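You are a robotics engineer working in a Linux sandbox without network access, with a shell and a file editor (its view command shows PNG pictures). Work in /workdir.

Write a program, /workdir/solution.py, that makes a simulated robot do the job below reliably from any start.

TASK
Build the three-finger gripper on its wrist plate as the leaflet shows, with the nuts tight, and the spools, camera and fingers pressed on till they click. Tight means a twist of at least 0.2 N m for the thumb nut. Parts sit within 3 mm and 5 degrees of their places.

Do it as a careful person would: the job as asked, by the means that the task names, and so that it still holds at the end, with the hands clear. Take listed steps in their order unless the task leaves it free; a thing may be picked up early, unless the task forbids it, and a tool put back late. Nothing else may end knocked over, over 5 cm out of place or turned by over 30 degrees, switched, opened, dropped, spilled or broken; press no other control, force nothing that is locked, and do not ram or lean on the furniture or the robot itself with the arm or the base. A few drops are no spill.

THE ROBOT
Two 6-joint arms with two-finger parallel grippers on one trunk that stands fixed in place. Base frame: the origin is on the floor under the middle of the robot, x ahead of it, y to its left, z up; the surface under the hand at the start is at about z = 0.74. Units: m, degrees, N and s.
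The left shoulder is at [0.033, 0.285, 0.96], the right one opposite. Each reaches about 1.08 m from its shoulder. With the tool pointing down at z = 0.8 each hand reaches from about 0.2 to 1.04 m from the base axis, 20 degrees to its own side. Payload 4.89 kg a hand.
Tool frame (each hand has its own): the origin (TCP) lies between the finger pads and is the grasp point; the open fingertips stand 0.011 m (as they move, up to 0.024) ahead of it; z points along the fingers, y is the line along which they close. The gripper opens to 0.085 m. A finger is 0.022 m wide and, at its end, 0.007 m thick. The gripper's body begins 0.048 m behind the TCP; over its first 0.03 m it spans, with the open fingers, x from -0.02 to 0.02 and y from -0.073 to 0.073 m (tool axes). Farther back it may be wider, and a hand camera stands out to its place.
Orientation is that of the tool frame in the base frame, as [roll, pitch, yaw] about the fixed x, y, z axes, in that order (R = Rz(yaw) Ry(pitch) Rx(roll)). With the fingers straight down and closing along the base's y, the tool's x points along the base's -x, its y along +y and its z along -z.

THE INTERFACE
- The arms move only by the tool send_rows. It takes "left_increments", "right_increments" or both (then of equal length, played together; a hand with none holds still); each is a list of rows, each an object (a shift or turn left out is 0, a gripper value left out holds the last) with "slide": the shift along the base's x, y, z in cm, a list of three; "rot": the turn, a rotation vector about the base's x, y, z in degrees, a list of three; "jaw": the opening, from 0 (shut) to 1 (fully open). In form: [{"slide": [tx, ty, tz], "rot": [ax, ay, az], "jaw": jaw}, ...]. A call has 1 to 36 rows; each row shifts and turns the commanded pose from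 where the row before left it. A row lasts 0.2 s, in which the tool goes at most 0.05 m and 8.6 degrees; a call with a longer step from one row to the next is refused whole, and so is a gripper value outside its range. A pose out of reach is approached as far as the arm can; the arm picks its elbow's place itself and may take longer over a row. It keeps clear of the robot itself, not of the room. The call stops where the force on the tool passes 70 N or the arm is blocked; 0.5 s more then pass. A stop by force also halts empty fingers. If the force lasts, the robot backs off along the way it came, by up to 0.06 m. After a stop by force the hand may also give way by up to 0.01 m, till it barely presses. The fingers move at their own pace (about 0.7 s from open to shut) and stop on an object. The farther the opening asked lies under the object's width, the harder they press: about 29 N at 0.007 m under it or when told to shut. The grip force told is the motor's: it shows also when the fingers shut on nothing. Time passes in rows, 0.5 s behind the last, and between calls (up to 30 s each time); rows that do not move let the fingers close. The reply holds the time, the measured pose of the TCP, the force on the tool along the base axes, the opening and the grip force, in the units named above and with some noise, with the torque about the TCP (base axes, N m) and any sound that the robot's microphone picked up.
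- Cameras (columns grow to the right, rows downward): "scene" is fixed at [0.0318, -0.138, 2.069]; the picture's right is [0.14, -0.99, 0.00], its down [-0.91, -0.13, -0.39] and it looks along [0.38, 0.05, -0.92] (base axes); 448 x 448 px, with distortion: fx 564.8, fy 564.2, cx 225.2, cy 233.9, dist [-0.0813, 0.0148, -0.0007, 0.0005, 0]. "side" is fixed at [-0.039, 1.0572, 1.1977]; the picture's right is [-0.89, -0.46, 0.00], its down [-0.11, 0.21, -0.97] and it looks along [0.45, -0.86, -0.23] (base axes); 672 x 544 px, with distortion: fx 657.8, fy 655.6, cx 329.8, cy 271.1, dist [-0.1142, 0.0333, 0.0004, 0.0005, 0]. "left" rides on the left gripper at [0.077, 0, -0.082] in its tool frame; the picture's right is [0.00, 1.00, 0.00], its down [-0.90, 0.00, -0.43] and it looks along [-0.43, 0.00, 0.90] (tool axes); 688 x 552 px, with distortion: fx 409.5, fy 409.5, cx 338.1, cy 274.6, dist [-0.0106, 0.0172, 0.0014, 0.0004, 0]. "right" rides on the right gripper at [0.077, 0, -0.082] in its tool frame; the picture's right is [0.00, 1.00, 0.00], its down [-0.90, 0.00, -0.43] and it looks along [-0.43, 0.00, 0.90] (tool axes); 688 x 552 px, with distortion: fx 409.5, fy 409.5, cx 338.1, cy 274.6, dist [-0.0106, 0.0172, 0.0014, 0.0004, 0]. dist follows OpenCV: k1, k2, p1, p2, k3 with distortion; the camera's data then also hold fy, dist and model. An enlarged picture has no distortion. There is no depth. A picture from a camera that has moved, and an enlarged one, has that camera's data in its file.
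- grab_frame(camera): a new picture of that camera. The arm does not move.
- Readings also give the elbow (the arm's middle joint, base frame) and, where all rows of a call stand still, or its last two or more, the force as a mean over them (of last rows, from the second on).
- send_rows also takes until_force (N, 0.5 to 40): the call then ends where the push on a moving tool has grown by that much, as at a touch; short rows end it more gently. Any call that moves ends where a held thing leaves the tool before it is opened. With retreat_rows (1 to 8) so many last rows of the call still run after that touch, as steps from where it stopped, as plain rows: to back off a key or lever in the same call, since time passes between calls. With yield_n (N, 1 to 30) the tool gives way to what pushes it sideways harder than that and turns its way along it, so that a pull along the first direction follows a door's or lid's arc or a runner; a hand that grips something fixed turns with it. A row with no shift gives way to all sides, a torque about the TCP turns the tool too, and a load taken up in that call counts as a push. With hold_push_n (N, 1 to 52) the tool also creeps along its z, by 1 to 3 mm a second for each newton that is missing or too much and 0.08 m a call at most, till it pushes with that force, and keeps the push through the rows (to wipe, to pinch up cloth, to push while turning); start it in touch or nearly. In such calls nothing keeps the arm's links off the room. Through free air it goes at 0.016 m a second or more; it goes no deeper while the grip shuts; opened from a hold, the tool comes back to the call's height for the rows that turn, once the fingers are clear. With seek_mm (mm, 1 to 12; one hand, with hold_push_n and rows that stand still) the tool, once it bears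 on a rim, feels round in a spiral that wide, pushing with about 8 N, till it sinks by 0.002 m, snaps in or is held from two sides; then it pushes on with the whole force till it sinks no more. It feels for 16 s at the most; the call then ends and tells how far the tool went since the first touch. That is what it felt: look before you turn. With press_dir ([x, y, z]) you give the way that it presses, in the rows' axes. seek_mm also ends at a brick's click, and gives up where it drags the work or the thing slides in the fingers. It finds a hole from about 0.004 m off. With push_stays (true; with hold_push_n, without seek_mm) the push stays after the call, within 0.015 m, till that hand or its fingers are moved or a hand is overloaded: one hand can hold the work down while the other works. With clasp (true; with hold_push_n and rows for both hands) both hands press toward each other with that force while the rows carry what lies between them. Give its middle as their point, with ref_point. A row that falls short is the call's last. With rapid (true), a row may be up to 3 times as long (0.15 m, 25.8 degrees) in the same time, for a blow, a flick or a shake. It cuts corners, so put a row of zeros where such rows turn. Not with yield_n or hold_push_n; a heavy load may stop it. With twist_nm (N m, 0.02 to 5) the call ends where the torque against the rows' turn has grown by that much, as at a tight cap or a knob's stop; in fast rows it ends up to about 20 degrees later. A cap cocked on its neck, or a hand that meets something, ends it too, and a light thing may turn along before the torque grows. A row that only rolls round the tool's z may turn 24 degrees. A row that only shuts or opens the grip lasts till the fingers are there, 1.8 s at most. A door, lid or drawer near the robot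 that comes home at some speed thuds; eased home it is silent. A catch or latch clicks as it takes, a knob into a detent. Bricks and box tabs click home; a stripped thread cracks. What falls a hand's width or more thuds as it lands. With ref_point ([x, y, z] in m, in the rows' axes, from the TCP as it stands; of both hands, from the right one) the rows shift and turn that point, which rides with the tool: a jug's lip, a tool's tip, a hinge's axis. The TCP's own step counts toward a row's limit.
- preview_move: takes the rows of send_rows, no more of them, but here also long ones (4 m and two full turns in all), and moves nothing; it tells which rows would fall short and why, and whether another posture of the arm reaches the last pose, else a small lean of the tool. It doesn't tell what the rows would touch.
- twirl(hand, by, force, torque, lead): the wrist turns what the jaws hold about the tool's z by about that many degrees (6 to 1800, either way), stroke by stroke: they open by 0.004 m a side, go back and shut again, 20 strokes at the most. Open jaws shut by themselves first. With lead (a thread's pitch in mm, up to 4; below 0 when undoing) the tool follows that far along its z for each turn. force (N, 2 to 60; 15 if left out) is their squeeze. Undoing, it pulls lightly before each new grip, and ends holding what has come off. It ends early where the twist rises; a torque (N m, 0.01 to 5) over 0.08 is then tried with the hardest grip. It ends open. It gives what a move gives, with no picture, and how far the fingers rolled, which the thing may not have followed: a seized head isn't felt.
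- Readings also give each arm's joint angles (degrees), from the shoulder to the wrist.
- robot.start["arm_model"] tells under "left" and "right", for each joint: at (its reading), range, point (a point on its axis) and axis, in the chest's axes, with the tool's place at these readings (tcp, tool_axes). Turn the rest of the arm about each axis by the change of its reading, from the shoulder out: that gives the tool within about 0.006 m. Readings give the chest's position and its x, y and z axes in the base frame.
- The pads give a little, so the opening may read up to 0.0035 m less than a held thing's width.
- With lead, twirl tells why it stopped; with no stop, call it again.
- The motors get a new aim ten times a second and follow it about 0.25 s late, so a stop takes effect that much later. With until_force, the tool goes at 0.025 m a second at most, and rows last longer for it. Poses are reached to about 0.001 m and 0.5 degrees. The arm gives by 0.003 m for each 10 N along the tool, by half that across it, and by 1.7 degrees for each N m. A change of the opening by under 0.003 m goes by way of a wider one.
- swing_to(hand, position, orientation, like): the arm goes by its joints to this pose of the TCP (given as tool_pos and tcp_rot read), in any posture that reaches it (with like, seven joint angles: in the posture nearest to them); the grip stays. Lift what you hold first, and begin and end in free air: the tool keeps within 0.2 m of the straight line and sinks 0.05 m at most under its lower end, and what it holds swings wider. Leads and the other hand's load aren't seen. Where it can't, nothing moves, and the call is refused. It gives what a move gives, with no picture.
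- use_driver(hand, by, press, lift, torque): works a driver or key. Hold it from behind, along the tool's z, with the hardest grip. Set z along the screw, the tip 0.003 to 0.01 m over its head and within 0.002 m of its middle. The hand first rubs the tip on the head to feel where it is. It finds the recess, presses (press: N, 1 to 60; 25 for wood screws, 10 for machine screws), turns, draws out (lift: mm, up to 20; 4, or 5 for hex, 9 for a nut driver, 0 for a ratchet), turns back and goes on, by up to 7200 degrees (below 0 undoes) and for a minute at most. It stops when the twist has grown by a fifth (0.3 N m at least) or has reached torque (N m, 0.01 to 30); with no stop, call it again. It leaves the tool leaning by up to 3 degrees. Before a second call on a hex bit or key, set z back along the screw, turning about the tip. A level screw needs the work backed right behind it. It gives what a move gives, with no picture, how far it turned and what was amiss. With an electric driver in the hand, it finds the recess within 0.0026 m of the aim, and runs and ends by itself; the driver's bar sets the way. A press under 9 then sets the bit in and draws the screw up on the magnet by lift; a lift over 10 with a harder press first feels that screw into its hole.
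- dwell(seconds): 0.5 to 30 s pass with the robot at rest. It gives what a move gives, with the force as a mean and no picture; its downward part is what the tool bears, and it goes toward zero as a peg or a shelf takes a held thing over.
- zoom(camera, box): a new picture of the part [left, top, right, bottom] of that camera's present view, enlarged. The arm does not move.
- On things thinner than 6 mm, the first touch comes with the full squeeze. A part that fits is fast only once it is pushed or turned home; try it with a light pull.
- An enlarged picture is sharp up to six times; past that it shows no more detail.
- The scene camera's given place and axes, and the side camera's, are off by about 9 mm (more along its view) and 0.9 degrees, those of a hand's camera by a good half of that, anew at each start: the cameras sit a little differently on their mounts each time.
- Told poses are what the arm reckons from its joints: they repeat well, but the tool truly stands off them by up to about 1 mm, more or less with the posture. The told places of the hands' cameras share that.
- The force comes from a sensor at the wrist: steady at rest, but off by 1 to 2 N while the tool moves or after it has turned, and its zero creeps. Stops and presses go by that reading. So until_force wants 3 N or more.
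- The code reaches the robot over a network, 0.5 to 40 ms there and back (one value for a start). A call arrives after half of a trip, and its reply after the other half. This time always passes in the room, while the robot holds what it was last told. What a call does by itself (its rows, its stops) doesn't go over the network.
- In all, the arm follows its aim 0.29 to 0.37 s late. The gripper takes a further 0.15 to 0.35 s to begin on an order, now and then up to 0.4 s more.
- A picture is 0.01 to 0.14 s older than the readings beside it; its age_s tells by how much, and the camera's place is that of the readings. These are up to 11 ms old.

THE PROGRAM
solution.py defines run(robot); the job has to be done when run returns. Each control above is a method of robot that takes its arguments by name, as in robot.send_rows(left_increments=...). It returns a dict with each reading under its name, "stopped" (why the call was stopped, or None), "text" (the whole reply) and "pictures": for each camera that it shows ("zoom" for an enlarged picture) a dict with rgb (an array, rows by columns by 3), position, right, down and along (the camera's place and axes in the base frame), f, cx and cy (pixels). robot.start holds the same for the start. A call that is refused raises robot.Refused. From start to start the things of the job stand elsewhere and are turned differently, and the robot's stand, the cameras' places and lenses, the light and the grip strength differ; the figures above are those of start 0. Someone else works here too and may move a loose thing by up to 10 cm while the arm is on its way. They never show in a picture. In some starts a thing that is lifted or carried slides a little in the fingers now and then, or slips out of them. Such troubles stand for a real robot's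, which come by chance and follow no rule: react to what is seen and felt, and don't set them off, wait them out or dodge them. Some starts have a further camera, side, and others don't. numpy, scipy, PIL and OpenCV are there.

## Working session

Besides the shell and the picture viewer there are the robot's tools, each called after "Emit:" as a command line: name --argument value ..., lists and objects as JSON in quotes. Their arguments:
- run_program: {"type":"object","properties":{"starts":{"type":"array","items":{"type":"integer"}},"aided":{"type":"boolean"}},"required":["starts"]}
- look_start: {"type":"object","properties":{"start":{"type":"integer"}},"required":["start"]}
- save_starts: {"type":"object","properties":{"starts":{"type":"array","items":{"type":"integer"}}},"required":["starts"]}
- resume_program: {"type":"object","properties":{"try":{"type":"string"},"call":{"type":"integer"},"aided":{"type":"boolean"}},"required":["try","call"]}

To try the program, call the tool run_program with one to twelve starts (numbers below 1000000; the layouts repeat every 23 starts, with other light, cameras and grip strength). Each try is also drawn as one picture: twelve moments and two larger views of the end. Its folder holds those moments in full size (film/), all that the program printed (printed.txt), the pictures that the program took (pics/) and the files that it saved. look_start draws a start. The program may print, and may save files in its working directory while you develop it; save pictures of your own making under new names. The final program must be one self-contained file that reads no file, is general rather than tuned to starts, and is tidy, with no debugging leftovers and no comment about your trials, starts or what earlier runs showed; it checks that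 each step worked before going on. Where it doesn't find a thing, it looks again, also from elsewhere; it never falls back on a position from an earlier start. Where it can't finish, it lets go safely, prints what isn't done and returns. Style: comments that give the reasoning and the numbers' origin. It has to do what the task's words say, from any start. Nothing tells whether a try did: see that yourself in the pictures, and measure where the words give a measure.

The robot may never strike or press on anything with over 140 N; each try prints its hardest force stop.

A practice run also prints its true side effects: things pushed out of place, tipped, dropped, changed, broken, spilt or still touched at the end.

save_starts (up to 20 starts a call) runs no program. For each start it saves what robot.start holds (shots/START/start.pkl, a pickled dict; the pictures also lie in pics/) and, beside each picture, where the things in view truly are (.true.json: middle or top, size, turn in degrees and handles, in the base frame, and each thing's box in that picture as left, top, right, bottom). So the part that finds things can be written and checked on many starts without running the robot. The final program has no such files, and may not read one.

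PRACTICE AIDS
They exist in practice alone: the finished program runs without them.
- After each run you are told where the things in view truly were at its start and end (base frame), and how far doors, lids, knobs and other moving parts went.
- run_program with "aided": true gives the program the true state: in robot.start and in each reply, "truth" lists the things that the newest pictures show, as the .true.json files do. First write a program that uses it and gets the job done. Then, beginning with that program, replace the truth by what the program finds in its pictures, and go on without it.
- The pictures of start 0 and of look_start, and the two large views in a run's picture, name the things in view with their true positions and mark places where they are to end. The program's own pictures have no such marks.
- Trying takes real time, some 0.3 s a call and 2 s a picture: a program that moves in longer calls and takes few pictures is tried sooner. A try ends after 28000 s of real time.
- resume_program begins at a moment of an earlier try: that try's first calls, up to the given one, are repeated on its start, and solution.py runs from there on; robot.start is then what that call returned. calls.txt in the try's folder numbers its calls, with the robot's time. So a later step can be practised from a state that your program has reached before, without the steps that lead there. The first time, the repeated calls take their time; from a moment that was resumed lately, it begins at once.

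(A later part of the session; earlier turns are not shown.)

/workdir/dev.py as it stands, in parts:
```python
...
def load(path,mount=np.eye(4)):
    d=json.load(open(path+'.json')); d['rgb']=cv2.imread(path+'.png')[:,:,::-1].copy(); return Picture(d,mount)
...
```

```bash
cd /workdir && cat src/h_job.py dbg.py
```

```text
# ------------------------------------------------------------------------------------------------
# The job
# ------------------------------------------------------------------------------------------------

def note(*words):
    pass


def show(picture, bodies, **more):
    pass


# The leaflet's steps: the kind of part, the number of the step whose part carries it (None for
# the wrist plate), and its seat on that.
PALM_LEVEL = PLATE_TOP + PILLAR.height
STEPS = ([("servo", None, shift(*pocket, 17.8)) for pocket in POCKETS]
         + [("spool", servo, shift(*SHAFT, 36)) for servo in (0, 1, 2)]
         + [("pillar", None, shift(*stud, PLATE_TOP)) for stud in STUDS]
         + [("palm plate", None, shift(z=PALM_LEVEL))]
         + [("thumb nut", None, shift(*stud, PALM_LEVEL + 6)) for stud in STUDS]
         + [("camera", 9, shift(*BOSS, 17.7)), ("thumb", 9, shift(*SOCKETS[0], 6) @ turn(z=180))]
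         + [("finger", 9, shift(*socket, 6)) for socket in SOCKETS[1:]]
         + [("finger tip", finger, shift(z=77.8)) for finger in (14, 15, 16)])

# Loose parts may be moved at any time, so the hands travel above the tallest of them everywhere.
LOOSE_LAYER = (Shape([(block((0, 1500), (-1500, 1500), (0, SERVO.height - 3)), None)], spacing=3000),
               shift(z=TABLE))


class Job:
    """One arm works at a time, while the other waits at its rest."""

    def __init__(self, robot):
        self.robot, self.bench = robot, Bench()
        self.right, self.left = Arm(robot, "right"), Arm(robot, "left")
        self.arm = self.left
        self.held = None            # the part between the fingers, in the tool's frame

    # Moving ---------------------------------------------------------------------------------------

    def use(self, arm):
        if arm is not self.arm:
            self.travel(self.arm.rest)
        self.arm = arm
        if arm.plate is not None:
            self.bench.plate = arm.plate

    def reaches(self, arm, pose):
        """Whether the arm gets there and stays clear of the one that waits."""
        other = self.left if arm is self.right else self.right
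        return (arm.posture(pose)[0] > 4 and length(pose[:2, 3] - other.base[:2]) > 400
                and length((pose - other.rest)[:2, 3]) > 280)

    def travel(self, goal, opening=None):
        """Goes up, across and down to the goal, no higher than it takes to clear everything."""
        arm, things = self.arm, self.bench.obstacles() + [LOOSE_LAYER]
        widest = max(arm.opening, opening or 0)

        def lowest(pose):
            while pose[2, 3] < 1150 and (
                    arm.room(pose, widest, things, 13) < 12 or self.held
                    and gap([(self.held.kind.shape, pose @ self.held.pose)], things, 13) < 12):
                pose = shift(z=8) @ pose
            return pose[2, 3]

        way = [arm.pose] + arm.sweep(arm.pose, goal)
        heights = ndimage.maximum_filter1d([lowest(pose) for pose in way], 3)
        heights = np.minimum(np.maximum.accumulate(heights), np.maximum.accumulate(heights[::-1])[::-1])
        way = [raised(pose, z) for pose, z in zip(way, heights)]
        # The arm lags by a third of a second; a still row keeps it from cutting the corners.
        stops = [arm.pose, way[0]] + way + [way[-1], goal]
        arm.follow([row for a, b in zip(stops, stops[1:]) for row in line(a, b, 49)], opening)

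    def over(self, point, height, yaw, opening=FULL_OPENING):
        """Goes above a point, or as near to that as the arm reaches."""
        arm, point = self.arm, np.array([point[0], point[1], TABLE + height])
        home = arm.base + [480, -150 * arm.side, 0]
        while not self.reaches(arm, pointing_down(point, yaw)) and length((home - point)[:2]) > 10:
            point[:2] += 10 * (home - point)[:2] / length((home - point)[:2])
        self.travel(pointing_down(point, yaw), opening)

    # Looking --------------------------------------------------------------------------------------

    def calibrate(self):
        """Finds how the hand's camera sits on its mount, and the plate as this arm reckons it, from
        three views of the plate and one of the robot's own finger pads."""
        arm, views = self.arm, []
        centre = carry(self.bench.plate, (0, 10, 45))
        for yaw, height in ((0, 250), (-60, 190), (60, 190)):
            self.over(centre, height, arm.bearing(centre) + yaw)
            views.append(arm.picture(centre, 220 if views else 300))
            if not yaw:
                arm.wood = table_colour(views[0])
                tones = Tones(views[0], arm.wood)
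                self.bench.move_plate(tones.compare(CLAMPED_WRIST, self.bench.plate, "dark", 70)[1])
                centre = carry(self.bench.plate, (0, 10, 45))
        arm.open_to(35)
        pads = arm.picture(carry(arm.pose, (5, 0, 5)), 90)
        jaws, pads.jaws = pads.jaws, []

        def sights(numbers):
            """The numbers: six for the mount, six for the plate, three for each view's own error."""
            mount, plate = shift(*numbers[:3]) @ turn(*numbers[3:6]), nudged(self.bench.plate, numbers[6:])
            things = [(view, WRIST, shift(*error) @ plate)
                      for view, error in zip(views, numbers[12:].reshape(3, 3))]
            return [(picture, shape, picture.pose @ inverse(picture.told @ mount) @ pose, ())
                    for picture, shape, pose in things + [(pads, PAD, jaw) for _, jaw in jaws]]

        def support(numbers, count):
            return min(Outline(*sight).support() for sight in sights(numbers)[:count])

        spread = [4, 4, 8, 0.5, 0.5, 0.5, 10, 10, 1, 0.05, 0.05, 5] + [0.25] * 9
        # The mount errs most along the view, so the fit is begun from three depths.
        rough = max((adjust(lambda numbers: sights(numbers)[:3], spread, 25, (6, 4, 2, 1, 0.5),
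                            depth * np.eye(21)[2]) for depth in (-14, 0, 14)),
                    key=lambda numbers: support(numbers, 3))
        numbers = adjust(sights, spread, 3, numbers=rough)
        note("calibrated", arm.name, numbers[:12], support(numbers, 5))
        if support(numbers, 5) < 0.62:
            raise Setback("the wrist plate does not show clearly")
        arm.mount = shift(*numbers[:3]) @ turn(*numbers[3:6])
        arm.plate = nudged(self.bench.plate, numbers[6:])
        self.bench.move_plate(arm.plate)

    def prepare(self):
        for arm in (self.left, self.right):
            arm.follow(arm.sweep(arm.pose, arm.rest))
        rows, columns = self.robot.start["pictures"]["scene"]["rgb"].shape[:2]
        reply = self.robot.zoom(camera="scene", box=[0, 0, columns, rows])
        if not self.bench.overview(Picture(reply["pictures"]["zoom"], np.eye(4))):
            raise Setback("the wrist plate and the rack are not in view")
        survey = []
        for arm, spots in ((self.left, [(130, 300), (-130, 300)]),
                           (self.right, [(130, 0), (130, -330), (-130, -330), (-130, 0)])):
            self.use(arm)
            self.calibrate()
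            for spot in spots:
                point = self.bench.plate[:3, 3] + [*spot, 0]
                self.over(point, 300, 0)
                survey.append((arm.picture(point, 520), arm.wood))
        self.bench.refine([picture for picture, _ in survey])
        for picture, wood in survey:
            seen = self.bench.notice(picture, wood)
            show(picture, self.bench.fixtures() + [part.body for part in seen])
        note("found", len(self.bench.loose))

    def look(self, point, width):
        picture = self.arm.picture(point, width)
        seen = self.bench.notice(picture, self.arm.wood)
        show(picture, [part.body for part in seen])
        return seen

    # Taking ---------------------------------------------------------------------------------------

    def ease(self, arm, pose, width, things):
        """How good a pose is for gripping or letting go: room counts most, a straight wrist a little."""
        if not (self.reaches(arm, pose) and self.reaches(arm, shift(z=80) @ pose)):
            return -np.inf
        twist = abs(wrap(heading(pose) - arm.bearing(pose[:3, 3])))
        return arm.room(pose, width + 10, things, 5) - (twist / 100) ** 2

    def plan(self, arm, part, seat):
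        """The best way for this arm to take a part to its seat: its merit, the grip, its width and
        the seat, which for a round part is turned as suits the hand best."""
        kind, things = part.kind, self.bench.obstacles(part)
        takes, leaves = (np.array([self.ease(arm, pose @ kind.grip(*grip), grip[1], things)
                                   for grip in kind.grips]) for pose in (part.pose, seat))
        merits = np.minimum.outer(takes, leaves) + 0.1 * np.add.outer(takes, leaves)
        if not kind.round:
            merits[~np.eye(len(takes), dtype=bool)] = -np.inf
        take, leave = (kind.grips[k] for k in np.unravel_index(merits.argmax(), merits.shape))
        return merits.max(), kind.grip(*take), take[1], turn(z=leave[0] - take[0])

    def take(self, part, grip, width):
        arm, kind = self.arm, part.kind
        room = arm.room(part.pose @ grip, width + 10, self.bench.obstacles(part), 5)
        opening = width + max(4, 5 + room)
        rise = max(carry(part.pose, kind.shape.corners)[:, 2].max(), TABLE + 42) + 13 - carry(part.pose, kind.hold)[2]
        self.travel(shift(z=rise) @ part.pose @ grip, opening)
        seen = self.look(part.middle, 2.2 * kind.shape.radius + 110)
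        same = [other for other in seen if other.kind is kind and length(other.middle - part.middle) < 6
                and length(turn_between(other.pose, part.pose)) < 8]
        if not same:
            raise Setback("it is not where it was seen")
        note("  at hover: off", (same[0].pose - part.pose)[:3, 3], "room", room)
        part = same[0]
        part.pose = shift(z=self.bench.plate[2, 3] - TABLE) @ part.pose
        goal = part.pose @ grip
        arm.move(shift(z=rise - 8) @ goal)
        if arm.move(goal, 5, until_force=6):
            arm.move(shift(z=rise) @ goal)
            raise Setback("the fingers met something on their way down")
        arm.open_to(max(0, width - 8))
        note("  gripped", arm.opening, "tool off", (arm.pose - goal)[:3, 3], turn_between(goal, arm.pose), arm.force)
        if abs(arm.opening - width) > 2.5:
            arm.open_to(opening)
            arm.move(shift(z=rise) @ goal)
            raise Setback("the fingers did not close on it")
        self.bench.loose.remove(part)
        self.held = Part(kind, inverse(arm.pose) @ part.pose)

    # Fitting --------------------------------------------------------------------------------------

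    def measure(self, host, target):
        """Measures the held part, and the host that takes it, in one picture."""
        arm, bench, held = self.arm, self.bench, self.held
        shape = held.kind.shape
        low = carry(arm.pose @ held.pose, (0, 0, min(shape.height, 60) / 2 - 8))
        picture = arm.picture(low, 2.2 * min(shape.radius, 40) + 70 + 200 * (shape is PALM))
        tool = arm.pose
        guess = tool @ held.pose

        def pose_of(n):
            return tool @ nudged(held.pose, n, held.kind.hold)

        spread = [1, 0.5, 0.6, 0.4, 1, 0 if held.kind.round else 1]
        n = adjust(lambda n: [(picture, shape, pose_of(n), ())], spread, 5)
        support = Outline(picture, shape, pose_of(n)).support()
        now = pose_of(n)
        held.pose = inverse(tool) @ now
        host_shape, host_pose = (host.kind.shape, bench.plate @ host.pose) if host else (WRIST, bench.plate)
        cover = [(shape, now)] + [(p.kind.shape, bench.plate @ p.pose) for p in bench.fitted if p is not host]
        cover += [(WRIST, bench.plate)] if host else []
        found, host_support = fit([picture], host_shape, host_pose, [0.7, 0.7, 0, 0, 0, 0.5 if host else 0.1], 0, cover)
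        note("  in hand", n, support, "host", (found - host_pose)[:3, 3], turn_between(host_pose, found), host_support)
        show(picture, [(shape, now), (host_shape, found, cover)], guess=guess)
        return found @ target

    def insert(self, host, target):
        arm, bench, held = self.arm, self.bench, self.held
        kind = held.kind
        seat = bench.plate @ (host.pose if host else np.eye(4)) @ target
        self.travel(shift(z=kind.sinks + 13) @ seat @ inverse(held.pose))
        seat = self.measure(host, target)
        home = seat @ inverse(held.pose)

        def state(tag):
            note("  " + tag, (arm.pose - home)[:3, 3], turn_between(home, arm.pose), "F", arm.force, "w", arm.opening)

        arm.move(shift(z=kind.sinks + 3) @ home)
        state("above")
        arm.heard = ""
        for _ in range(2):
            miss = (seat - arm.pose @ held.pose)[:2, 3]
            if length(miss) < 0.75:
                break
            arm.move(shift(*miss) @ arm.pose)
            note("  nudged", miss, (seat - arm.pose @ held.pose)[:2, 3])
        arm.lower([(8, 1), (kind.sinks - 8, 5), (10, 1)], 4)
        state("touch")
        if arm.pose[2, 3] - home[2, 3] > kind.sinks - 3:
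            arm.follow([arm.pose] * 3, hold_push_n=10, seek_mm=3)
            state("seek")
        if kind.name == "thumb nut":
            for _ in range(3):
                arm.told(self.robot.twirl(hand=arm.name, by=1800, lead=1.25, torque=0.3))
                state("twirl")
                if arm.reply["stopped"]:
                    break
            arm.asked = arm.opening
        else:
            for push in (8, 14, 20, 28) if kind.clicks or kind.shape is TIP else ():
                if arm.heard:
                    break
                arm.lower([(14, 0.7)], push)
                state("push %d" % push)
            arm.open_to(arm.opening + 8)
        self.held = None
        bench.fitted.append(Part(kind, inverse(bench.plate) @ seat))
        arm.move(shift(z=kind.shape.height - kind.hold[2] + 13) @ arm.pose)
        picture = arm.picture(carry(seat, kind.shape.middle), 2.2 * kind.shape.radius + 70)
        cover = bench.assembly()[:-1] + [(WRIST, bench.plate)]
        found, support = fit([picture], kind.shape, seat, [0.3, 0.3, 4, 0.5, 0.5, 0 if kind.round else 1], 6, cover)
        note("  seen", (found - seat)[:3, 3], turn_between(seat, found), support)
        show(picture, [(kind.shape, found, cover)])
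        return bench.fitted[-1]

    def step(self, name, host, target):
        kind, bench = KINDS[name], self.bench
        seat = bench.plate @ (host.pose if host else np.eye(4)) @ target
        for attempt in range(4):
            plans = [(*self.plan(arm, part, seat), arm, part) for part in bench.loose if part.kind is kind
                     for arm in (self.right, self.left)]
            merit, grip, width, spin, arm, part = max(plans, key=lambda p: p[0] + 3 * (p[4] is self.arm))
            note(name, arm.name, part.pose[:3, 3], "merit", merit, "width", width, "yaw", heading(part.pose @ grip), heading(seat @ spin @ grip))
            self.use(arm)
            try:
                self.take(part, grip, width)
            except Setback as why:
                note("  SETBACK", why)
                self.over(part.middle, 250, 0)
                self.look(part.middle, 400)
                continue
            return self.insert(host, target @ spin)

    def build(self):
        for name, host, target in STEPS[len(self.bench.fitted):]:
            self.step(name, None if host is None else self.bench.fitted[host], target)


def run(robot):
    job = Job(robot)
    job.prepare()
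    job.build()


# ---- development hooks ----
import pickle, os, time, traceback
np.set_printoptions(precision=2, suppress=True, linewidth=200)
_S = dict(calls=0, t=0.0, pics=0, zooms=0)
_log = open('log.txt', 'w')
def note(*words):
    print('[%d %.0f]' % (_S['calls'], _S['t']), *[('%.2f' % w if isinstance(w, (float, np.floating)) else w) for w in words], file=_log, flush=True)
_names = {id(v): k for k, v in list(globals().items()) if isinstance(v, Shape)}
_meta = open('meta.pkl', 'wb')
def _b(b): return (_names.get(id(b[0])), b[1]) + tuple([_b(c) for c in x] for x in b[2:])
def show(picture, bodies, **more):
    pickle.dump(dict(call=_S['calls'], zoom=_S['zooms'], pose=picture.pose, jaws=[j for _, j in picture.jaws], bodies=[_b(b) for b in bodies], **more), _meta); _meta.flush()
    im = (255 * (picture.rgb / 255) ** .7).astype(np.uint8)[:, :, ::-1].copy()
    for b in bodies:
        for x, y in Outline(picture, *b).at.round().astype(int): im[y, x] = (0, 255, 0)
    cv2.putText(im, str(_S['calls']), (5, 25), 0, .9, (0, 255, 255), 2)
    _S['pics'] += 1
    cv2.imwrite('ov_%03d_%03d.jpg' % (_S['calls'], _S['pics']), im, [cv2.IMWRITE_JPEG_QUALITY, 92])
class _Spy:
    def __init__(s, robot): s._r = robot; s.start = robot.start; s.Refused = robot.Refused
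    def __getattr__(s, name):
        f = getattr(s._r, name)
        def call(**k):
            r = f(**k); _S['calls'] += 1; _S['zooms'] += name == 'zoom'; _S['t'] = r.get('time_s', _S['t']); _S['truth'] = r.get('truth')
            if name not in ('zoom', 'grab_frame'):
                extra = [x for x in r['text'].split('\n') if x and not x.startswith(('time_s', 'left_', 'right_', 'chest', 'left joints', 'right joints', 'stops so far')) and 'as much as was asked; the commanded pose now lies' not in x]
                if extra: note('     >', name, extra)
            return r
        return call
class _P(pickle.Pickler):
    def persistent_id(s, o):
        if isinstance(o, Shape) and id(o) in _names: return ('g', _names[id(o)])
        if isinstance(o, Kind): return ('k', o.name)
        if isinstance(o, _Spy): return ('r', '')
        if isinstance(o, type) and globals().get(o.__name__) is o: return ('g', o.__name__)
class _U(pickle.Unpickler):
    def persistent_load(s, p): return globals()[p[1]] if p[0] == 'g' else KINDS[p[1]] if p[0] == 'k' else _S['robot']
_step = Job.step
def _saving_step(self, *a, **k):
    with open('state_%03d.pkl' % _S['calls'], 'wb') as f: _P(f).dump(self)
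    return _step(self, *a, **k)
Job.step = _saving_step
_run = run
def run(robot):
    _S['robot'] = spy = _Spy(robot)
    try:
        if robot.start['time_s'] > 1:
            path = open('/workdir/resume.txt').read().strip(); _S['calls'] = int(path[-7:-4])
            job = _U(open('/workdir/runs/' + path, 'rb')).load()
            for arm in (job.left, job.right): arm.reply = robot.start
            globals().get('experiment', Job.build)(job)
        else: _run(spy)
    except Exception:
        note(traceback.format_exc()); print(traceback.format_exc()[-200:])
```

```bash
cd /workdir && ls runs/009_start2 | grep -v -e '^ov_' -e '^state' && cut -c1-190 runs/009_start2/log.txt | sed -n '1,22p;75,110p' && cat dev.py meta.py mont.py
```

```text
calls.txt
film
film.png
log.txt
meta.pkl
pics
printed.txt
solution.py
[11 25] calibrated left [-3.68  2.21 11.33  0.17  0.06 -0.19  0.36 -5.39 -0.46  0.01 -0.01  0.13] 0.86
[24 49] calibrated right [-6.61 -1.61 13.25 -0.39  0.45  0.44  3.79 -3.39  0.68  0.    0.05  0.04] 0.86
[32 62] found 20
[32 62] servo right [699.47 107.45 740.  ] merit 5.96 width 20 yaw 11.52 0.17
[34 71]   at hover: off [-2.37 -0.22  0.  ] room 5
[37 76]   gripped 19.90 tool off [-0.37 -0.42 -0.06] [ 0.06  0.12 -0.18] [ 0.1  0.  -0.2]
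[39 80]   in hand [-0.17 -0.32  0.01 -0.07 -0.31  0.34] 0.96 host [0.02 0.12 0.  ] [-0.    0.    0.01] 0.95
[40 80]   above [ 0.63  0.3  14.01] [ 0.17  0.22 -0.28] F [ 0.1  0.2 -0.6] w 19.90
[41 84]   touch [0.73 0.2  0.11] [ 0.07  0.22 -0.28] F [ 0.1  0.  -0.1] w 19.90
[44 86]   seen [0.05 0.08 0.25] [ 0.02 -0.09  0.33] 0.91
[44 86] servo right [642.13 -32.53 740.  ] merit 5.37 width 40 yaw -7.48 90.17
[46 89]   at hover: off [ 0.51 -0.32  0.  ] room 5
[49 94]   gripped 40.10 tool off [-0.43 -0.93 -0.05] [-0.23 -0.28 -0.19] [ 0.   0.  -0.1]
[51 101]   in hand [-0.27 -0.99  0.27 -0.08 -0.83  0.17] 0.98 host [-0.02 -0.27  0.  ] [-0.    0.    0.02] 0.98
[52 101]   above [-0.52  0.02 13.29] [ 0.33 -0.22  0.01] F [-0.3 -0.1 -0.7] w 40.10
[53 105]   touch [-0.52  0.12  0.19] [ 0.33 -0.22  0.01] F [0.5 0.3 0.7] w 40.10
[56 107]   seen [-0.42  0.15 -0.14] [ 0.01 -0.01  0.02] 0.91
[56 107] servo right [ 434.16 -126.92  740.  ] merit 5.24 width 40 yaw -21.60 90.17
[58 111]   at hover: off [ 0.09 -0.04  0.  ] room 5
[61 116]   gripped 40.10 tool off [ 0.11 -0.04  0.54] [-0.45  0.05 -0.02] [ 0.3 -0.3 -0.3]
[63 122]   in hand [-0.22 -0.12  0.09  0.06 -0.99 -0.29] 0.92 host [-0.13  0.02  0.  ] [-0.    0.   -0.04] 0.87
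[64 122]   above [ 0.12  0.18 13.67] [-0.11  0.12  0.04] F [-0.3 -0.3 -1.2] w 40.10
[146 256]   at hover: off [-0.02  0.06  0.  ] room 5
[149 261]   SETBACK the fingers met something on their way down
[151 266] palm plate right [ 545.49 -368.8   740.22] merit 5.39 width 24 yaw -81.22 75.17
[153 273]   at hover: off [ 0.48 -0.14  0.  ] room 5
[156 278]   SETBACK the fingers met something on their way down
[158 283] palm plate right [ 545.49 -368.96  740.45] merit 5.39 width 24 yaw -81.24 75.17
[160 290]   at hover: off [0.34 0.03 0.  ] room 5
[163 295]   gripped 23.60 tool off [ 0.95 -0.09  2.22] [ 0.02 -0.14 -0.05] [ 0.5 -0.4  3. ]
[166 306]   in hand [0.   0.91 1.21 0.01 0.04 0.16] 0.79 host [0. 0. 0.] [0. 0. 0.] 0.00
[167 307]   above [ 0.91 -1.06 22.92] [ 0.06 -0.21 -0.14] F [ 0.1 -0.4 -1.7] w 23.60
[168 308]   nudged [-1.05  1.01] [ 1.08 -0.47]
[169 309]   nudged [ 1.08 -0.47] [-0.62 -0.47]
[170 312]   touch [0.41 0.14 0.12] [-0.04 -0.18 -0.14] F [-0.8 -0.2  1. ] w 23.60
[173 314]   seen [0.21 0.26 0.07] [ 0.05  0.12 -0.22] 0.72
[173 314] thumb nut right [ 590.6  -511.82  740.  ] merit 5.33 width 25.50 yaw -30.00 75.17
[175 322]   at hover: off [0.17 0.19 0.  ] room 5
[178 328]   gripped 25.60 tool off [-0.19 -0.51  0.04] [ 0.14  0.31 -0.3 ] [0.3 0.  0.2]
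[180 335]   in hand [-0.22 -0.52  0.53  0.2  -0.68  0.  ] 0.86 host [-0.15  0.03  0.  ] [0. 0. 0.] 0.95
[181 336]   above [-0.2   0.33 14.61] [-0.07 -0.19 -0.07] F [ 0.8 -0.6 -1. ] w 25.60
[182 338]   touch [-0.3  -0.47  8.11] [-0.07 -0.19 -0.07] F [-0.1  0.2  0. ] w 25.60
[183 404]      > twirl ['fingers rolled: 1120.0', 'strokes: 7']
[183 404]   twirl [-0.2   0.13  4.21] [  1.38   2.49 140.01] F [-0.5  0.4  0.7] w 38.80
[184 468]      > twirl ['fingers rolled: 900.0', 'strokes: 6']
[184 468]   twirl [0.1  0.43 1.71] [  1.38   2.49 140.11] F [-0.3  0.7 -0.2] w 38.80
[185 503]      > twirl ['fingers rolled: 130.0', 'strokes: 4', 'stopped: the twist at the wrist rose to the torque asked for']
[185 503]   twirl [-0.1   0.23  1.21] [ -0.78  -0.73 -87.35] F [-0.4  0.  -0.7] w 38.80
[187 504]   seen [-0.35 -0.1   0.17] [-0.2  -0.08 -0.  ] 0.89
[187 504] thumb nut right [ 335.72 -396.51  740.  ] merit 5.94 width 25.50 yaw -0.00 15.17
[189 508]   at hover: off [-0.61  0.23  0.  ] room 5
[192 513]   gripped 25.60 tool off [-0.75  0.17 -0.52] [-0.18  0.27 -0.39] [-0.2  0.4 -0.1]
[194 517]   in hand [-0.12  0.06  0.53 -0.04 -0.63  0.  ] 0.87 host [0.1  0.03 0.  ] [0.   0.   0.04] 0.90
[195 518]   above [-0.78  0.   15.01] [-0.45 -0.15  0.18] F [-0.2  0.  -0.7] w 25.60
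[196 520]   touch [-0.58  0.    7.81] [-0.45 -0.15  0.08] F [ 0.6 -0.1  0.8] w 25.60
[197 586]      > twirl ['fingers rolled: 1050.0', 'strokes: 7']
[197 586]   twirl [1.22 0.5  4.61] [  -2.     -1.56 -150.31] F [0.1 0.5 0. ] w 38.40
[198 650]      > twirl ['fingers rolled: 900.0', 'strokes: 6']
import json,cv2,numpy as np
import core
from core import *
from mont import mont
np.set_printoptions(precision=2,suppress=True,linewidth=170)
def load(path,mount=np.eye(4)):
    d=json.load(open(path+'.json')); d['rgb']=cv2.imread(path+'.png')[:,:,::-1].copy(); return Picture(d,mount)
def draw(p,items,k=1,crop=False,gamma=0.7):
    im=cv2.resize((255*(p.rgb/255)**gamma).astype(np.uint8)[:,:,::-1],None,fx=k,fy=k,interpolation=cv2.INTER_CUBIC); pts=[]
    for it in items:
        o=Outline(p,*it); pts.append(o.at)
        for u in (o.at+.5)*k-.5:
            x,y=int(round(u[0])),int(round(u[1])); im[y,x]=(0,255,0)
    if crop:
        a=np.vstack(pts)*k; lo=np.maximum(a.min(0)-25,0).astype(int); hi=(a.max(0)+25).astype(int); im=im[lo[1]:hi[1],lo[0]:hi[0]]
    return im
def desc(T): return '%s h%.2f l%.2f'%(T[:3,3],heading(T),lean(T))
import pickle
def startpic(i,c):
    d=dict(pickle.load(open(f'/workdir/shots/{i}/start.pkl','rb'))['pictures'][c])
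    K=np.array([[d['f'],0,d['cx']-.5],[0,d['fy'],d['cy']-.5],[0,0,1]]); K2=K.copy(); K2[1,1]=d['f']
    d['rgb']=cv2.undistort(np.array(d['rgb'],np.uint8),K,np.array(d['dist'],float),None,K2); return Picture(d,np.eye(4))
from dev import *
import glob
def metas(run):
    f=open(f'/workdir/runs/{run}/meta.pkl','rb'); M=[]; Z=sorted(glob.glob(f'/workdir/runs/{run}/pics/*_zoom.png'),key=lambda s:int(s.split('/')[-1].split('_')[0]))
    while True:
        try: m=pickle.load(f)
        except EOFError: break
        m['file']=Z[m['zoom']-1][:-4]; M.append(m)
    return M
def mpic(m):
    p=load(m['file']); p.pose=m['pose']; p.jaws=[(JAW,j) for j in m['jaws']]; return p
import sys, cv2, numpy as np
def mont(ims, cols, out, scale=1.0):
    ims=[cv2.imread(i) if isinstance(i,str) else i for i in ims]
    if scale!=1: ims=[cv2.resize(i,None,fx=scale,fy=scale,interpolation=cv2.INTER_AREA if scale<1 else cv2.INTER_CUBIC) for i in ims]
    h=max(i.shape[0] for i in ims); w=max(i.shape[1] for i in ims)
    rows=(len(ims)+cols-1)//cols
    M=np.zeros((rows*h,cols*w,3),np.uint8)
    for k,i in enumerate(ims):
        M[(k//cols)*h:(k//cols)*h+i.shape[0],(k%cols)*w:(k%cols)*w+i.shape[1]]=i
    cv2.imwrite(out,M)
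if __name__=='__main__':
    mont(sys.argv[4:],int(sys.argv[2]),sys.argv[1],float(sys.argv[3]))
```

View /workdir/start0/pics/000_scene.png

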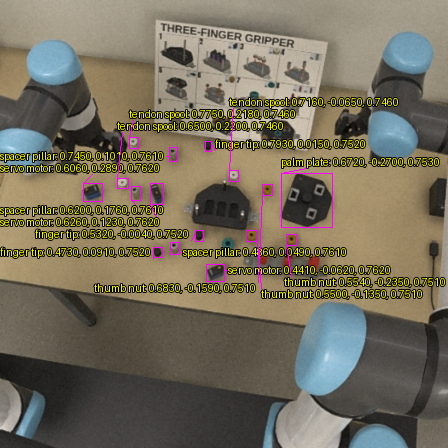

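```bash
cd /workdir && ls runs/009_start2/film runs/009_start2/ov_* | tail -42 | tr '\n' ' '; cut -c1-170 runs/009_start2/log.txt | sed -n '122,200p' | grep -v -e 'at hover' -e gripped -e above -e nudged; f=$(ls runs/009_start2/ov_* | tail -12); python3 mont.py tmp/m.jpg 4 0.42 $f
```

```text
runs/009_start2/ov_187_043.jpg runs/009_start2/ov_189_044.jpg runs/009_start2/ov_194_045.jpg runs/009_start2/ov_201_046.jpg runs/009_start2/ov_203_047.jpg runs/009_start2/ov_208_048.jpg runs/009_start2/ov_216_049.jpg runs/009_start2/ov_218_050.jpg runs/009_start2/ov_223_051.jpg runs/009_start2/ov_229_052.jpg runs/009_start2/ov_231_053.jpg runs/009_start2/ov_236_054.jpg runs/009_start2/ov_241_055.jpg runs/009_start2/ov_243_056.jpg runs/009_start2/ov_248_057.jpg runs/009_start2/ov_253_058.jpg runs/009_start2/ov_255_059.jpg runs/009_start2/ov_260_060.jpg runs/009_start2/ov_267_061.jpg runs/009_start2/ov_269_062.jpg runs/009_start2/ov_274_063.jpg runs/009_start2/ov_284_064.jpg runs/009_start2/ov_286_065.jpg runs/009_start2/ov_291_066.jpg runs/009_start2/ov_301_067.jpg runs/009_start2/ov_303_068.jpg runs/009_start2/ov_308_069.jpg runs/009_start2/ov_317_070.jpg  runs/009_start2/film: 00_0s.png 01_29s.png 02_56s.png 03_92s.png 04_121s.png 05_153s.png 06_191s.png 07_249s.png 08_323s.png 09_650s.png 10_877s.png 11_1048s.png [211 704]   seek [-0.55 -0.19  7.35] [ 0.01 -0.62 -0.99] F [-0.7 -0.6  0.3] w 26.00
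[212 770]      > twirl ['fingers rolled: 1050.0', 'strokes: 7']
[212 770]   twirl [-1.05 -0.59  5.75] [  -1.28   -0.1  -151.29] F [-0.4  0.1 -0.1] w 38.80
[213 832]      > twirl ['fingers rolled: 900.0', 'strokes: 6']
[213 832]   twirl [-0.75  0.01  4.35] [  -0.64   -0.92 -151.7 ] F [-0.3  0.2  0.4] w 38.80
[214 868]      > twirl ['fingers rolled: 229.0', 'strokes: 4', 'stopped: the twist at the wrist rose to the torque asked for']
[214 868]   twirl [-1.05 -0.19  4.15] [-0.12 -1.07 17.11] F [-0.2 -0.1  0.2] w 39.50
[216 869]   seen [-0.49 -0.1   0.22] [ 0.04 -0.29 -0.  ] 0.90
[216 869] camera right [ 459.76 -570.35  740.  ] merit 5.99 width 31 yaw -45.00 15.17
[223 881]   in hand [-0.54  0.6   0.86  0.01 -0.22  0.  ] 0.94 host [0.31 0.09 0.  ] [ 0.    0.   -0.05] 0.87
[225 884]   touch [ 0.19 -0.1   5.21] [ 0.14 -0.23  0.11] F [ 0.8  0.6 -1. ] w 30.80
[226 886]      > send_rows ['the right tool went since the first touch: [0.0001, 0.0002, -0.0007]', 'heard: snap', 'stopped in row 3 (right hand): it sank and bears again
[226 886]   seek [0.49 0.4  0.01] [-0.04  0.04  0.11] F [0.1 0.2 0. ] w 30.80
[229 888]   seen [0.19 0.28 0.42] [ 0.09 -0.31 -0.  ] 0.99
[229 888] thumb right [ 385.93 -438.49  744.  ] merit 5.92 width 24 yaw -0.35 0.17
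[236 900]   in hand [-0.58  0.32 -0.07 -0.15 -0.   -0.64] 0.92 host [0.18 0.32 0.  ] [ 0.  -0.  -0.2] 0.79
[238 904]      > send_rows ['heard: snap']
[238 904]   touch [0.07 0.12 0.44] [-0.01 -0.    0.04] F [ 0.3  0.1 -1.6] w 23.90
[241 907]   seen [-0.17 -0.39  0.89] [-0.24 -0.29 -0.44] 0.87
[241 907] finger right [ 386.12 -320.8   744.  ] merit 5.98 width 18 yaw 1.05 0.17
[248 918]   in hand [-0.58  0.29 -0.03  0.08 -0.08 -0.06] 0.87 host [0.57 0.18 0.  ] [ 0.  -0.  -0.1] 0.85
[250 922]      > send_rows ['heard: snap']
[250 922]   touch [-0.07  0.02  1.14] [-0.12 -0.15  0.09] F [ 0.4 -0.2 -2.6] w 18.10
[253 924]   seen [ 0.38  0.03 -0.15] [-0.06 -0.28  0.08] 0.91
[253 924] finger right [ 386.05 -378.45  744.  ] merit 5.98 width 18 yaw -2.31 0.17
[260 935]   in hand [-0.27 -0.69 -0.27 -0.74 -0.31  0.26] 0.90 host [0.31 0.33 0.  ] [ 0.   -0.   -0.25] 0.86
[263 939]   touch [0.2  0.15 8.89] [-0.16 -0.2   0.41] F [-0.8  0.  -0.7] w 18.10
[264 941]      > send_rows ['the right tool went since the first touch: [-0.0001, -0.0005, -0.0008]', 'heard: snap', 'stopped in row 3 (right hand): it sank and bears aga
[264 941]   seek [-0.3  -0.35  1.39] [0.04 0.   0.41] F [0.3 0.2 0.2] w 18.10
[267 943]   seen [0.41 0.02 0.74] [-0.04 -0.28  0.31] 0.90
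[267 943] finger tip right [416.68  85.93 740.  ] merit 6.00 width 19 yaw 45.00 14.97
[274 956]   in hand [-0.95 -0.14  0.35 -0.25 -0.32  0.  ] 0.99 host [0.13 0.   0.  ] [ 0.   -0.   -0.57] 0.87
[276 960]   touch [ 0.03 -0.16 10.64] [ 0.23 -0.45  0.33] F [ 0.6  0.5 -1. ] w 18.80
[277 967]      > send_rows ['the right tool went since the first touch: [0.0003, 0.001, 0.0001]', 'stopped in row 3 (right hand): it sank and bears again, or is held from
[277 967]   seek [0.53 0.64 0.04] [-0.52 -0.33  0.14] F [ 0.3 -0.8  0.2] w 18.80
[278 969]   push 8 [0.63 0.64 0.04] [-0.43 -0.31  0.14] F [ 0.  -0.1  0.5] w 18.80
[279 972]   push 14 [0.73 0.54 0.04] [-0.52 -0.33  0.14] F [-0.2 -0.4  0.3] w 18.80
[280 975]   push 20 [0.83 0.54 0.04] [-0.52 -0.33  0.14] F [ 0.3 -0.6  1.2] w 18.80
[281 978]   push 28 [0.83 0.54 0.04] [-0.52 -0.33  0.14] F [ 0.1 -0.3  2. ] w 18.80
[284 980]   seen [0.14 0.61 0.22] [ 0.13 -0.6   0.  ] 0.90
[284 980] finger tip right [657.94 174.96 740.  ] merit 6.00 width 19 yaw 30.00 15.07
[291 993]   in hand [-0.53  0.12  0.8   0.23 -0.96  0.  ] 1.00 host [0.31 0.16 0.  ] [-0.    0.    0.45] 0.91
[293 996]   touch [ 0.43  0.23 10.87] [-0.34  0.04  0.23] F [-0.3  0.3 -0.1] w 18.80
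[294 1003]      > send_rows ['the right tool went since the first touch: [-0.0009, -0.0002, 0.0]', 'stopped in row 3 (right hand): it sank and bears again, or is held fro
[294 1003]   seek [-0.67  0.03  0.17] [ 0.04 -0.99  0.13] F [1.5 0.8 0.3] w 18.80
[295 1005]   push 8 [-0.57 -0.07  0.07] [ 0.26 -1.04  0.13] F [0.5 0.5 0.1] w 18.80
[296 1007]   push 14 [-0.47 -0.07  0.07] [ 0.26 -1.04  0.13] F [ 0.3 -0.3  0.8] w 18.80
[297 1011]   push 20 [-0.27 -0.07 -0.03] [ 0.17 -1.06  0.13] F [0.  0.5 0.2] w 18.80
[298 1015]   push 28 [-0.27 -0.07 -1.03] [ 0.   -1.21  0.13] F [ 0.4 -0.1  0.7] w 18.80
[301 1017]   seen [-0.56 -0.08  0.08] [ 0.07 -0.4   0.  ] 0.97
[301 1017] finger tip right [593.31 132.58 740.  ] merit 5.99 width 19 yaw 30.00 -0.08
[308 1030]   in hand [-0.8   0.08  0.68 -0.3  -0.63  0.  ] 1.00 host [ 0.15 -0.06  0.  ] [-0.    0.    0.31] 0.94
[310 1034]   touch [ 0.27 -0.21 -0.22] [ 0.17 -0.36 -0.22] F [-0.5  0.4  0.5] w 18.80
[311 1036]   push 8 [ 0.37 -0.21 -0.22] [ 0.17 -0.36 -0.22] F [ 0.2 -0.1  0.9] w 18.80
[312 1039]   push 14 [ 0.47 -0.11 -0.22] [ 0.17 -0.36 -0.22] F [ 0.  -0.6  1.2] w 18.80
[313 1042]   push 20 [ 0.57 -0.11 -0.32] [-0.03 -0.46 -0.22] F [-0.1  0.2  0.2] w 18.80
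[314 1046]   push 28 [ 0.77 -0.21 -0.32] [ 0.17 -0.06 -0.22] F [-0.8  0.1  1.9] w 18.80
```

View /workdir/tmp/m.jpg

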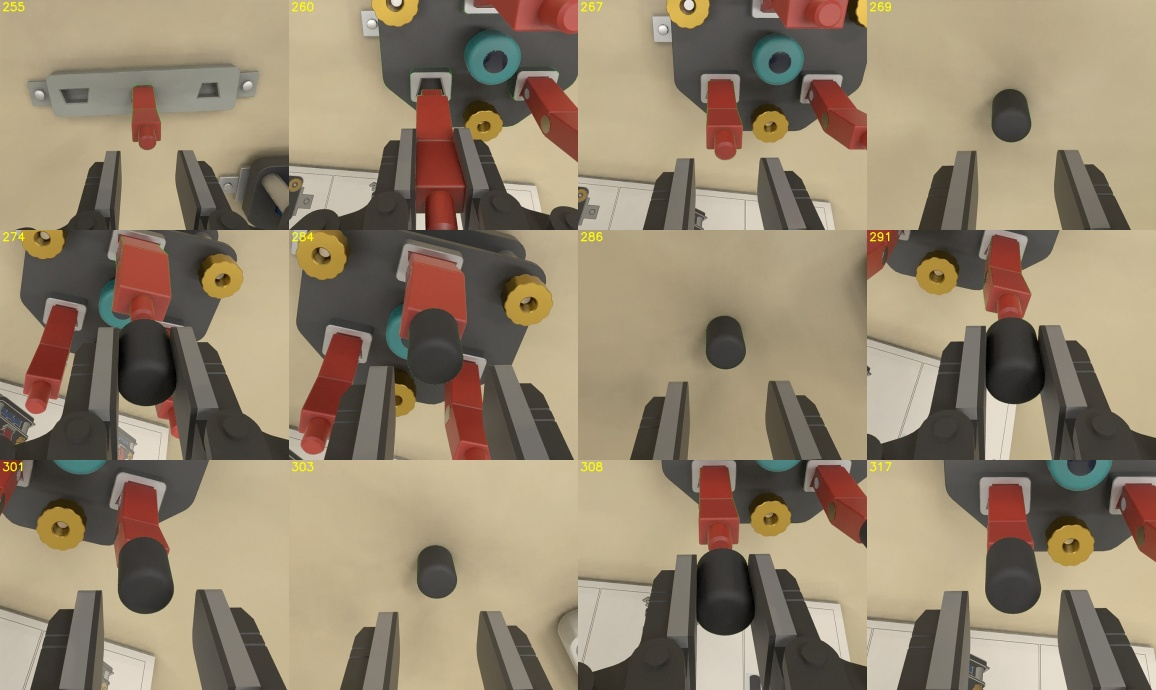

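```bash
cd /workdir && grep -h -e 'in hand' -e merit runs/009_start0/log.txt | cut -c1-90 | awk '/merit/{n=$3} /in hand/{print n, $0}' ; python3 - <<'E'
import json,glob,collections
z=collections.Counter()
for f in glob.glob('/workdir/shots/*/pics/*scene.true.json'):
    d=json.load(open(f)); d=d if isinstance(d,list) else d.get('things',d)
    for t in d:
        if 'spool' in t['name']: z[round((t.get('middle') or t.get('top'))[2],4)]+=1
print(z, t)
E
grep -h -e 'in hand' -e merit runs/009_start2/log.txt | cut -c1-90 | awk '/merit/{n=$3} /in hand/{print n, $0}' | head -9
```

```text
servo [39 95]   in hand [ 0.51 -0.08  0.2  -0.01 -0.48 -0.67] 0.90 host [-0.12 -0.23  0.  ] [-0.
servo [51 114]   in hand [ 0.1  -0.19  0.61  0.07 -1.02 -0.44] 0.96 host [-0.3  -0.05  0.  ] [ 0
servo [63 138]   in hand [ 1.04  0.67  2.85  0.06 -1.46  0.18] 0.89 host [-0.28  0.21  0.  ] [-0
spool [75 157]   in hand [-0.67  0.24  1.35 -0.01 -1.39  0.  ] 0.88 host [-0.29  0.28  0.  ] [ 0
spool [89 178]   in hand [-0.53 -0.31  1.36 -0.02 -0.71  0.  ] 0.84 host [ 0.28 -0.28  0.  ] [-0
spool [102 206]   in hand [-1.13 -0.39  1.28  0.   -0.71  0.  ] 0.82 host [ 0.54 -0.21  0.  ] [ 
pillar [114 224]   in hand [-0.87 -0.15  0.69 -0.01 -1.03  0.  ] 0.92 host [-0.01  0.21  0.  ] [ 
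pillar [127 244]   in hand [-0.97  0.25  0.42 -0.22 -1.    0.  ] 0.93 host [ 0.15 -0.07  0.  ] [-
pillar [139 266]   in hand [-1.16  0.11  0.55 -0.26 -1.05  0.  ] 0.92 host [-0.16 -0.51  0.  ] [ 
thumb [174 332]   in hand [-0.08  0.22  0.48  0.07 -0.81  0.  ] 0.87 host [-0.32 -0.38  0.  ] [-
thumb [188 514]   in hand [ 0.29  0.56  0.37  0.09 -0.6   0.  ] 0.83 host [ 0.04 -0.14  0.  ] [ 
thumb [202 704]   in hand [-0.1  -0.02  0.76 -0.02 -0.73  0.  ] 0.81 host [ 0.2  -0.21  0.  ] [-
camera [216 888]   in hand [-0.63 -0.06  1.57 -0.01  0.32  0.  ] 0.98 host [ 0.09 -0.06  0.  ] [ 
thumb [233 924]   in hand [ 0.77 -0.27 -0.01 -0.21  0.04  0.08] 0.86 host [0. 0. 0.] [0. 0. 0.] 
finger [251 968]   in hand [-0.18  0.49  0.5   0.21 -0.32 -0.25] 0.79 host [-0.09  0.19  0.  ] [ 
finger [267 1010]   in hand [-0.11  0.2   0.45  0.08 -0.42  0.13] 0.65 host [0.33 0.12 0.  ] [ 0.
finger [283 1049]   in hand [-0.48  0.25  0.73  0.35 -1.11  0.  ] 1.00 host [-0.79  0.17  0.  ] [
finger [299 1085]   in hand [-0.47 -0.23  0.45 -0.84 -0.65  0.  ] 0.99 host [-0.44 -0.11  0.  ] [
finger [316 1125]   in hand [-0.53  0.87  0.76  0.13 -1.11  0.  ] 1.00 host [0.05 0.4  0.  ] [ 0.
servo [39 80]   in hand [-0.17 -0.32  0.01 -0.07 -0.31  0.34] 0.96 host [0.02 0.12 0.  ] [-0.   
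servo [51 101]   in hand [-0.27 -0.99  0.27 -0.08 -0.83  0.17] 0.98 host [-0.02 -0.27  0.  ] [-0
servo [63 122]   in hand [-0.22 -0.12  0.09  0.06 -0.99 -0.29] 0.92 host [-0.13  0.02  0.  ] [-0
spool [75 141]   in hand [-0.75 -0.21  1.34 -0.13 -0.92  0.  ] 0.88 host [ 0.17 -0.11  0.  ] [-0
spool [89 160]   in hand [-0.84 -0.63  1.74 -0.09 -0.81  0.  ] 0.87 host [-0.36  0.11  0.  ] [ 0
spool [101 181]   in hand [-1.11  0.44  1.28 -0.09 -0.89  0.  ] 0.86 host [ 0.   -0.39  0.  ] [ 
pillar [113 198]   in hand [-0.52 -0.19  0.52  0.09 -0.88  0.  ] 0.96 host [-0.13 -0.03  0.  ] [-
pillar [127 220]   in hand [-0.59  0.    0.83 -0.16 -0.77  0.  ] 0.92 host [ 0.13 -0.15  0.  ] [-
pillar [139 243]   in hand [-0.4   0.41  0.66 -0.39 -0.78  0.  ] 0.95 host [-0.18  0.31  0.  ] [-Traceback (most recent call last):
  File "<stdin>", line 6, in <module>
TypeError: 'NoneType' object is not subscriptable
```

```bash
cd /workdir && python3 - <<'E'
import json,glob,collections
f=sorted(glob.glob('/workdir/shots/*/pics/*scene.true.json'))
print(len(f), open(f[0]).read()[:500].replace('\n','').replace('  ',''))
E
cat truth.py | head -20; python3 mont.py tmp/m.jpg 3 0.55 runs/009_start2/ov_075* runs/009_start2/ov_08[0-2]* runs/009_start2/ov_113*
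```

```text
20 {"time_s": 0.0, "things": [{"name": "servo motor", "centre": [0.441, -0.062, 0.762], "size": [0.02, 0.04, 0.045], "yaw": -147.0, "tilt": 0, "foot_top_z": [0.74, 0.785], "box": [206, 264, 224, 281]}, {"name": "spacer pillar", "centre": [0.62, 0.176, 0.761], "size": [0.018, 0.018, 0.042], "yaw": -129.0, "tilt": 0, "foot_top_z": [0.74, 0.782], "box": [131, 186, 140, 200]}, {"name": "servo motor", "centre": [0.606, 0.289, 0.762], "size": [0.02, 0.04, 0.045], "yaw": 31.0, "tilt": 0, "foot_top_z": [0.
import json,glob,numpy as np
def truth(i):
    th={}
    for f in glob.glob(f'/workdir/shots/{i%23}/pics/*.true.json'):
        for t in json.load(open(f))['things']: th[(t['name'],tuple(t['centre']))]=t
    return list(th.values())
```

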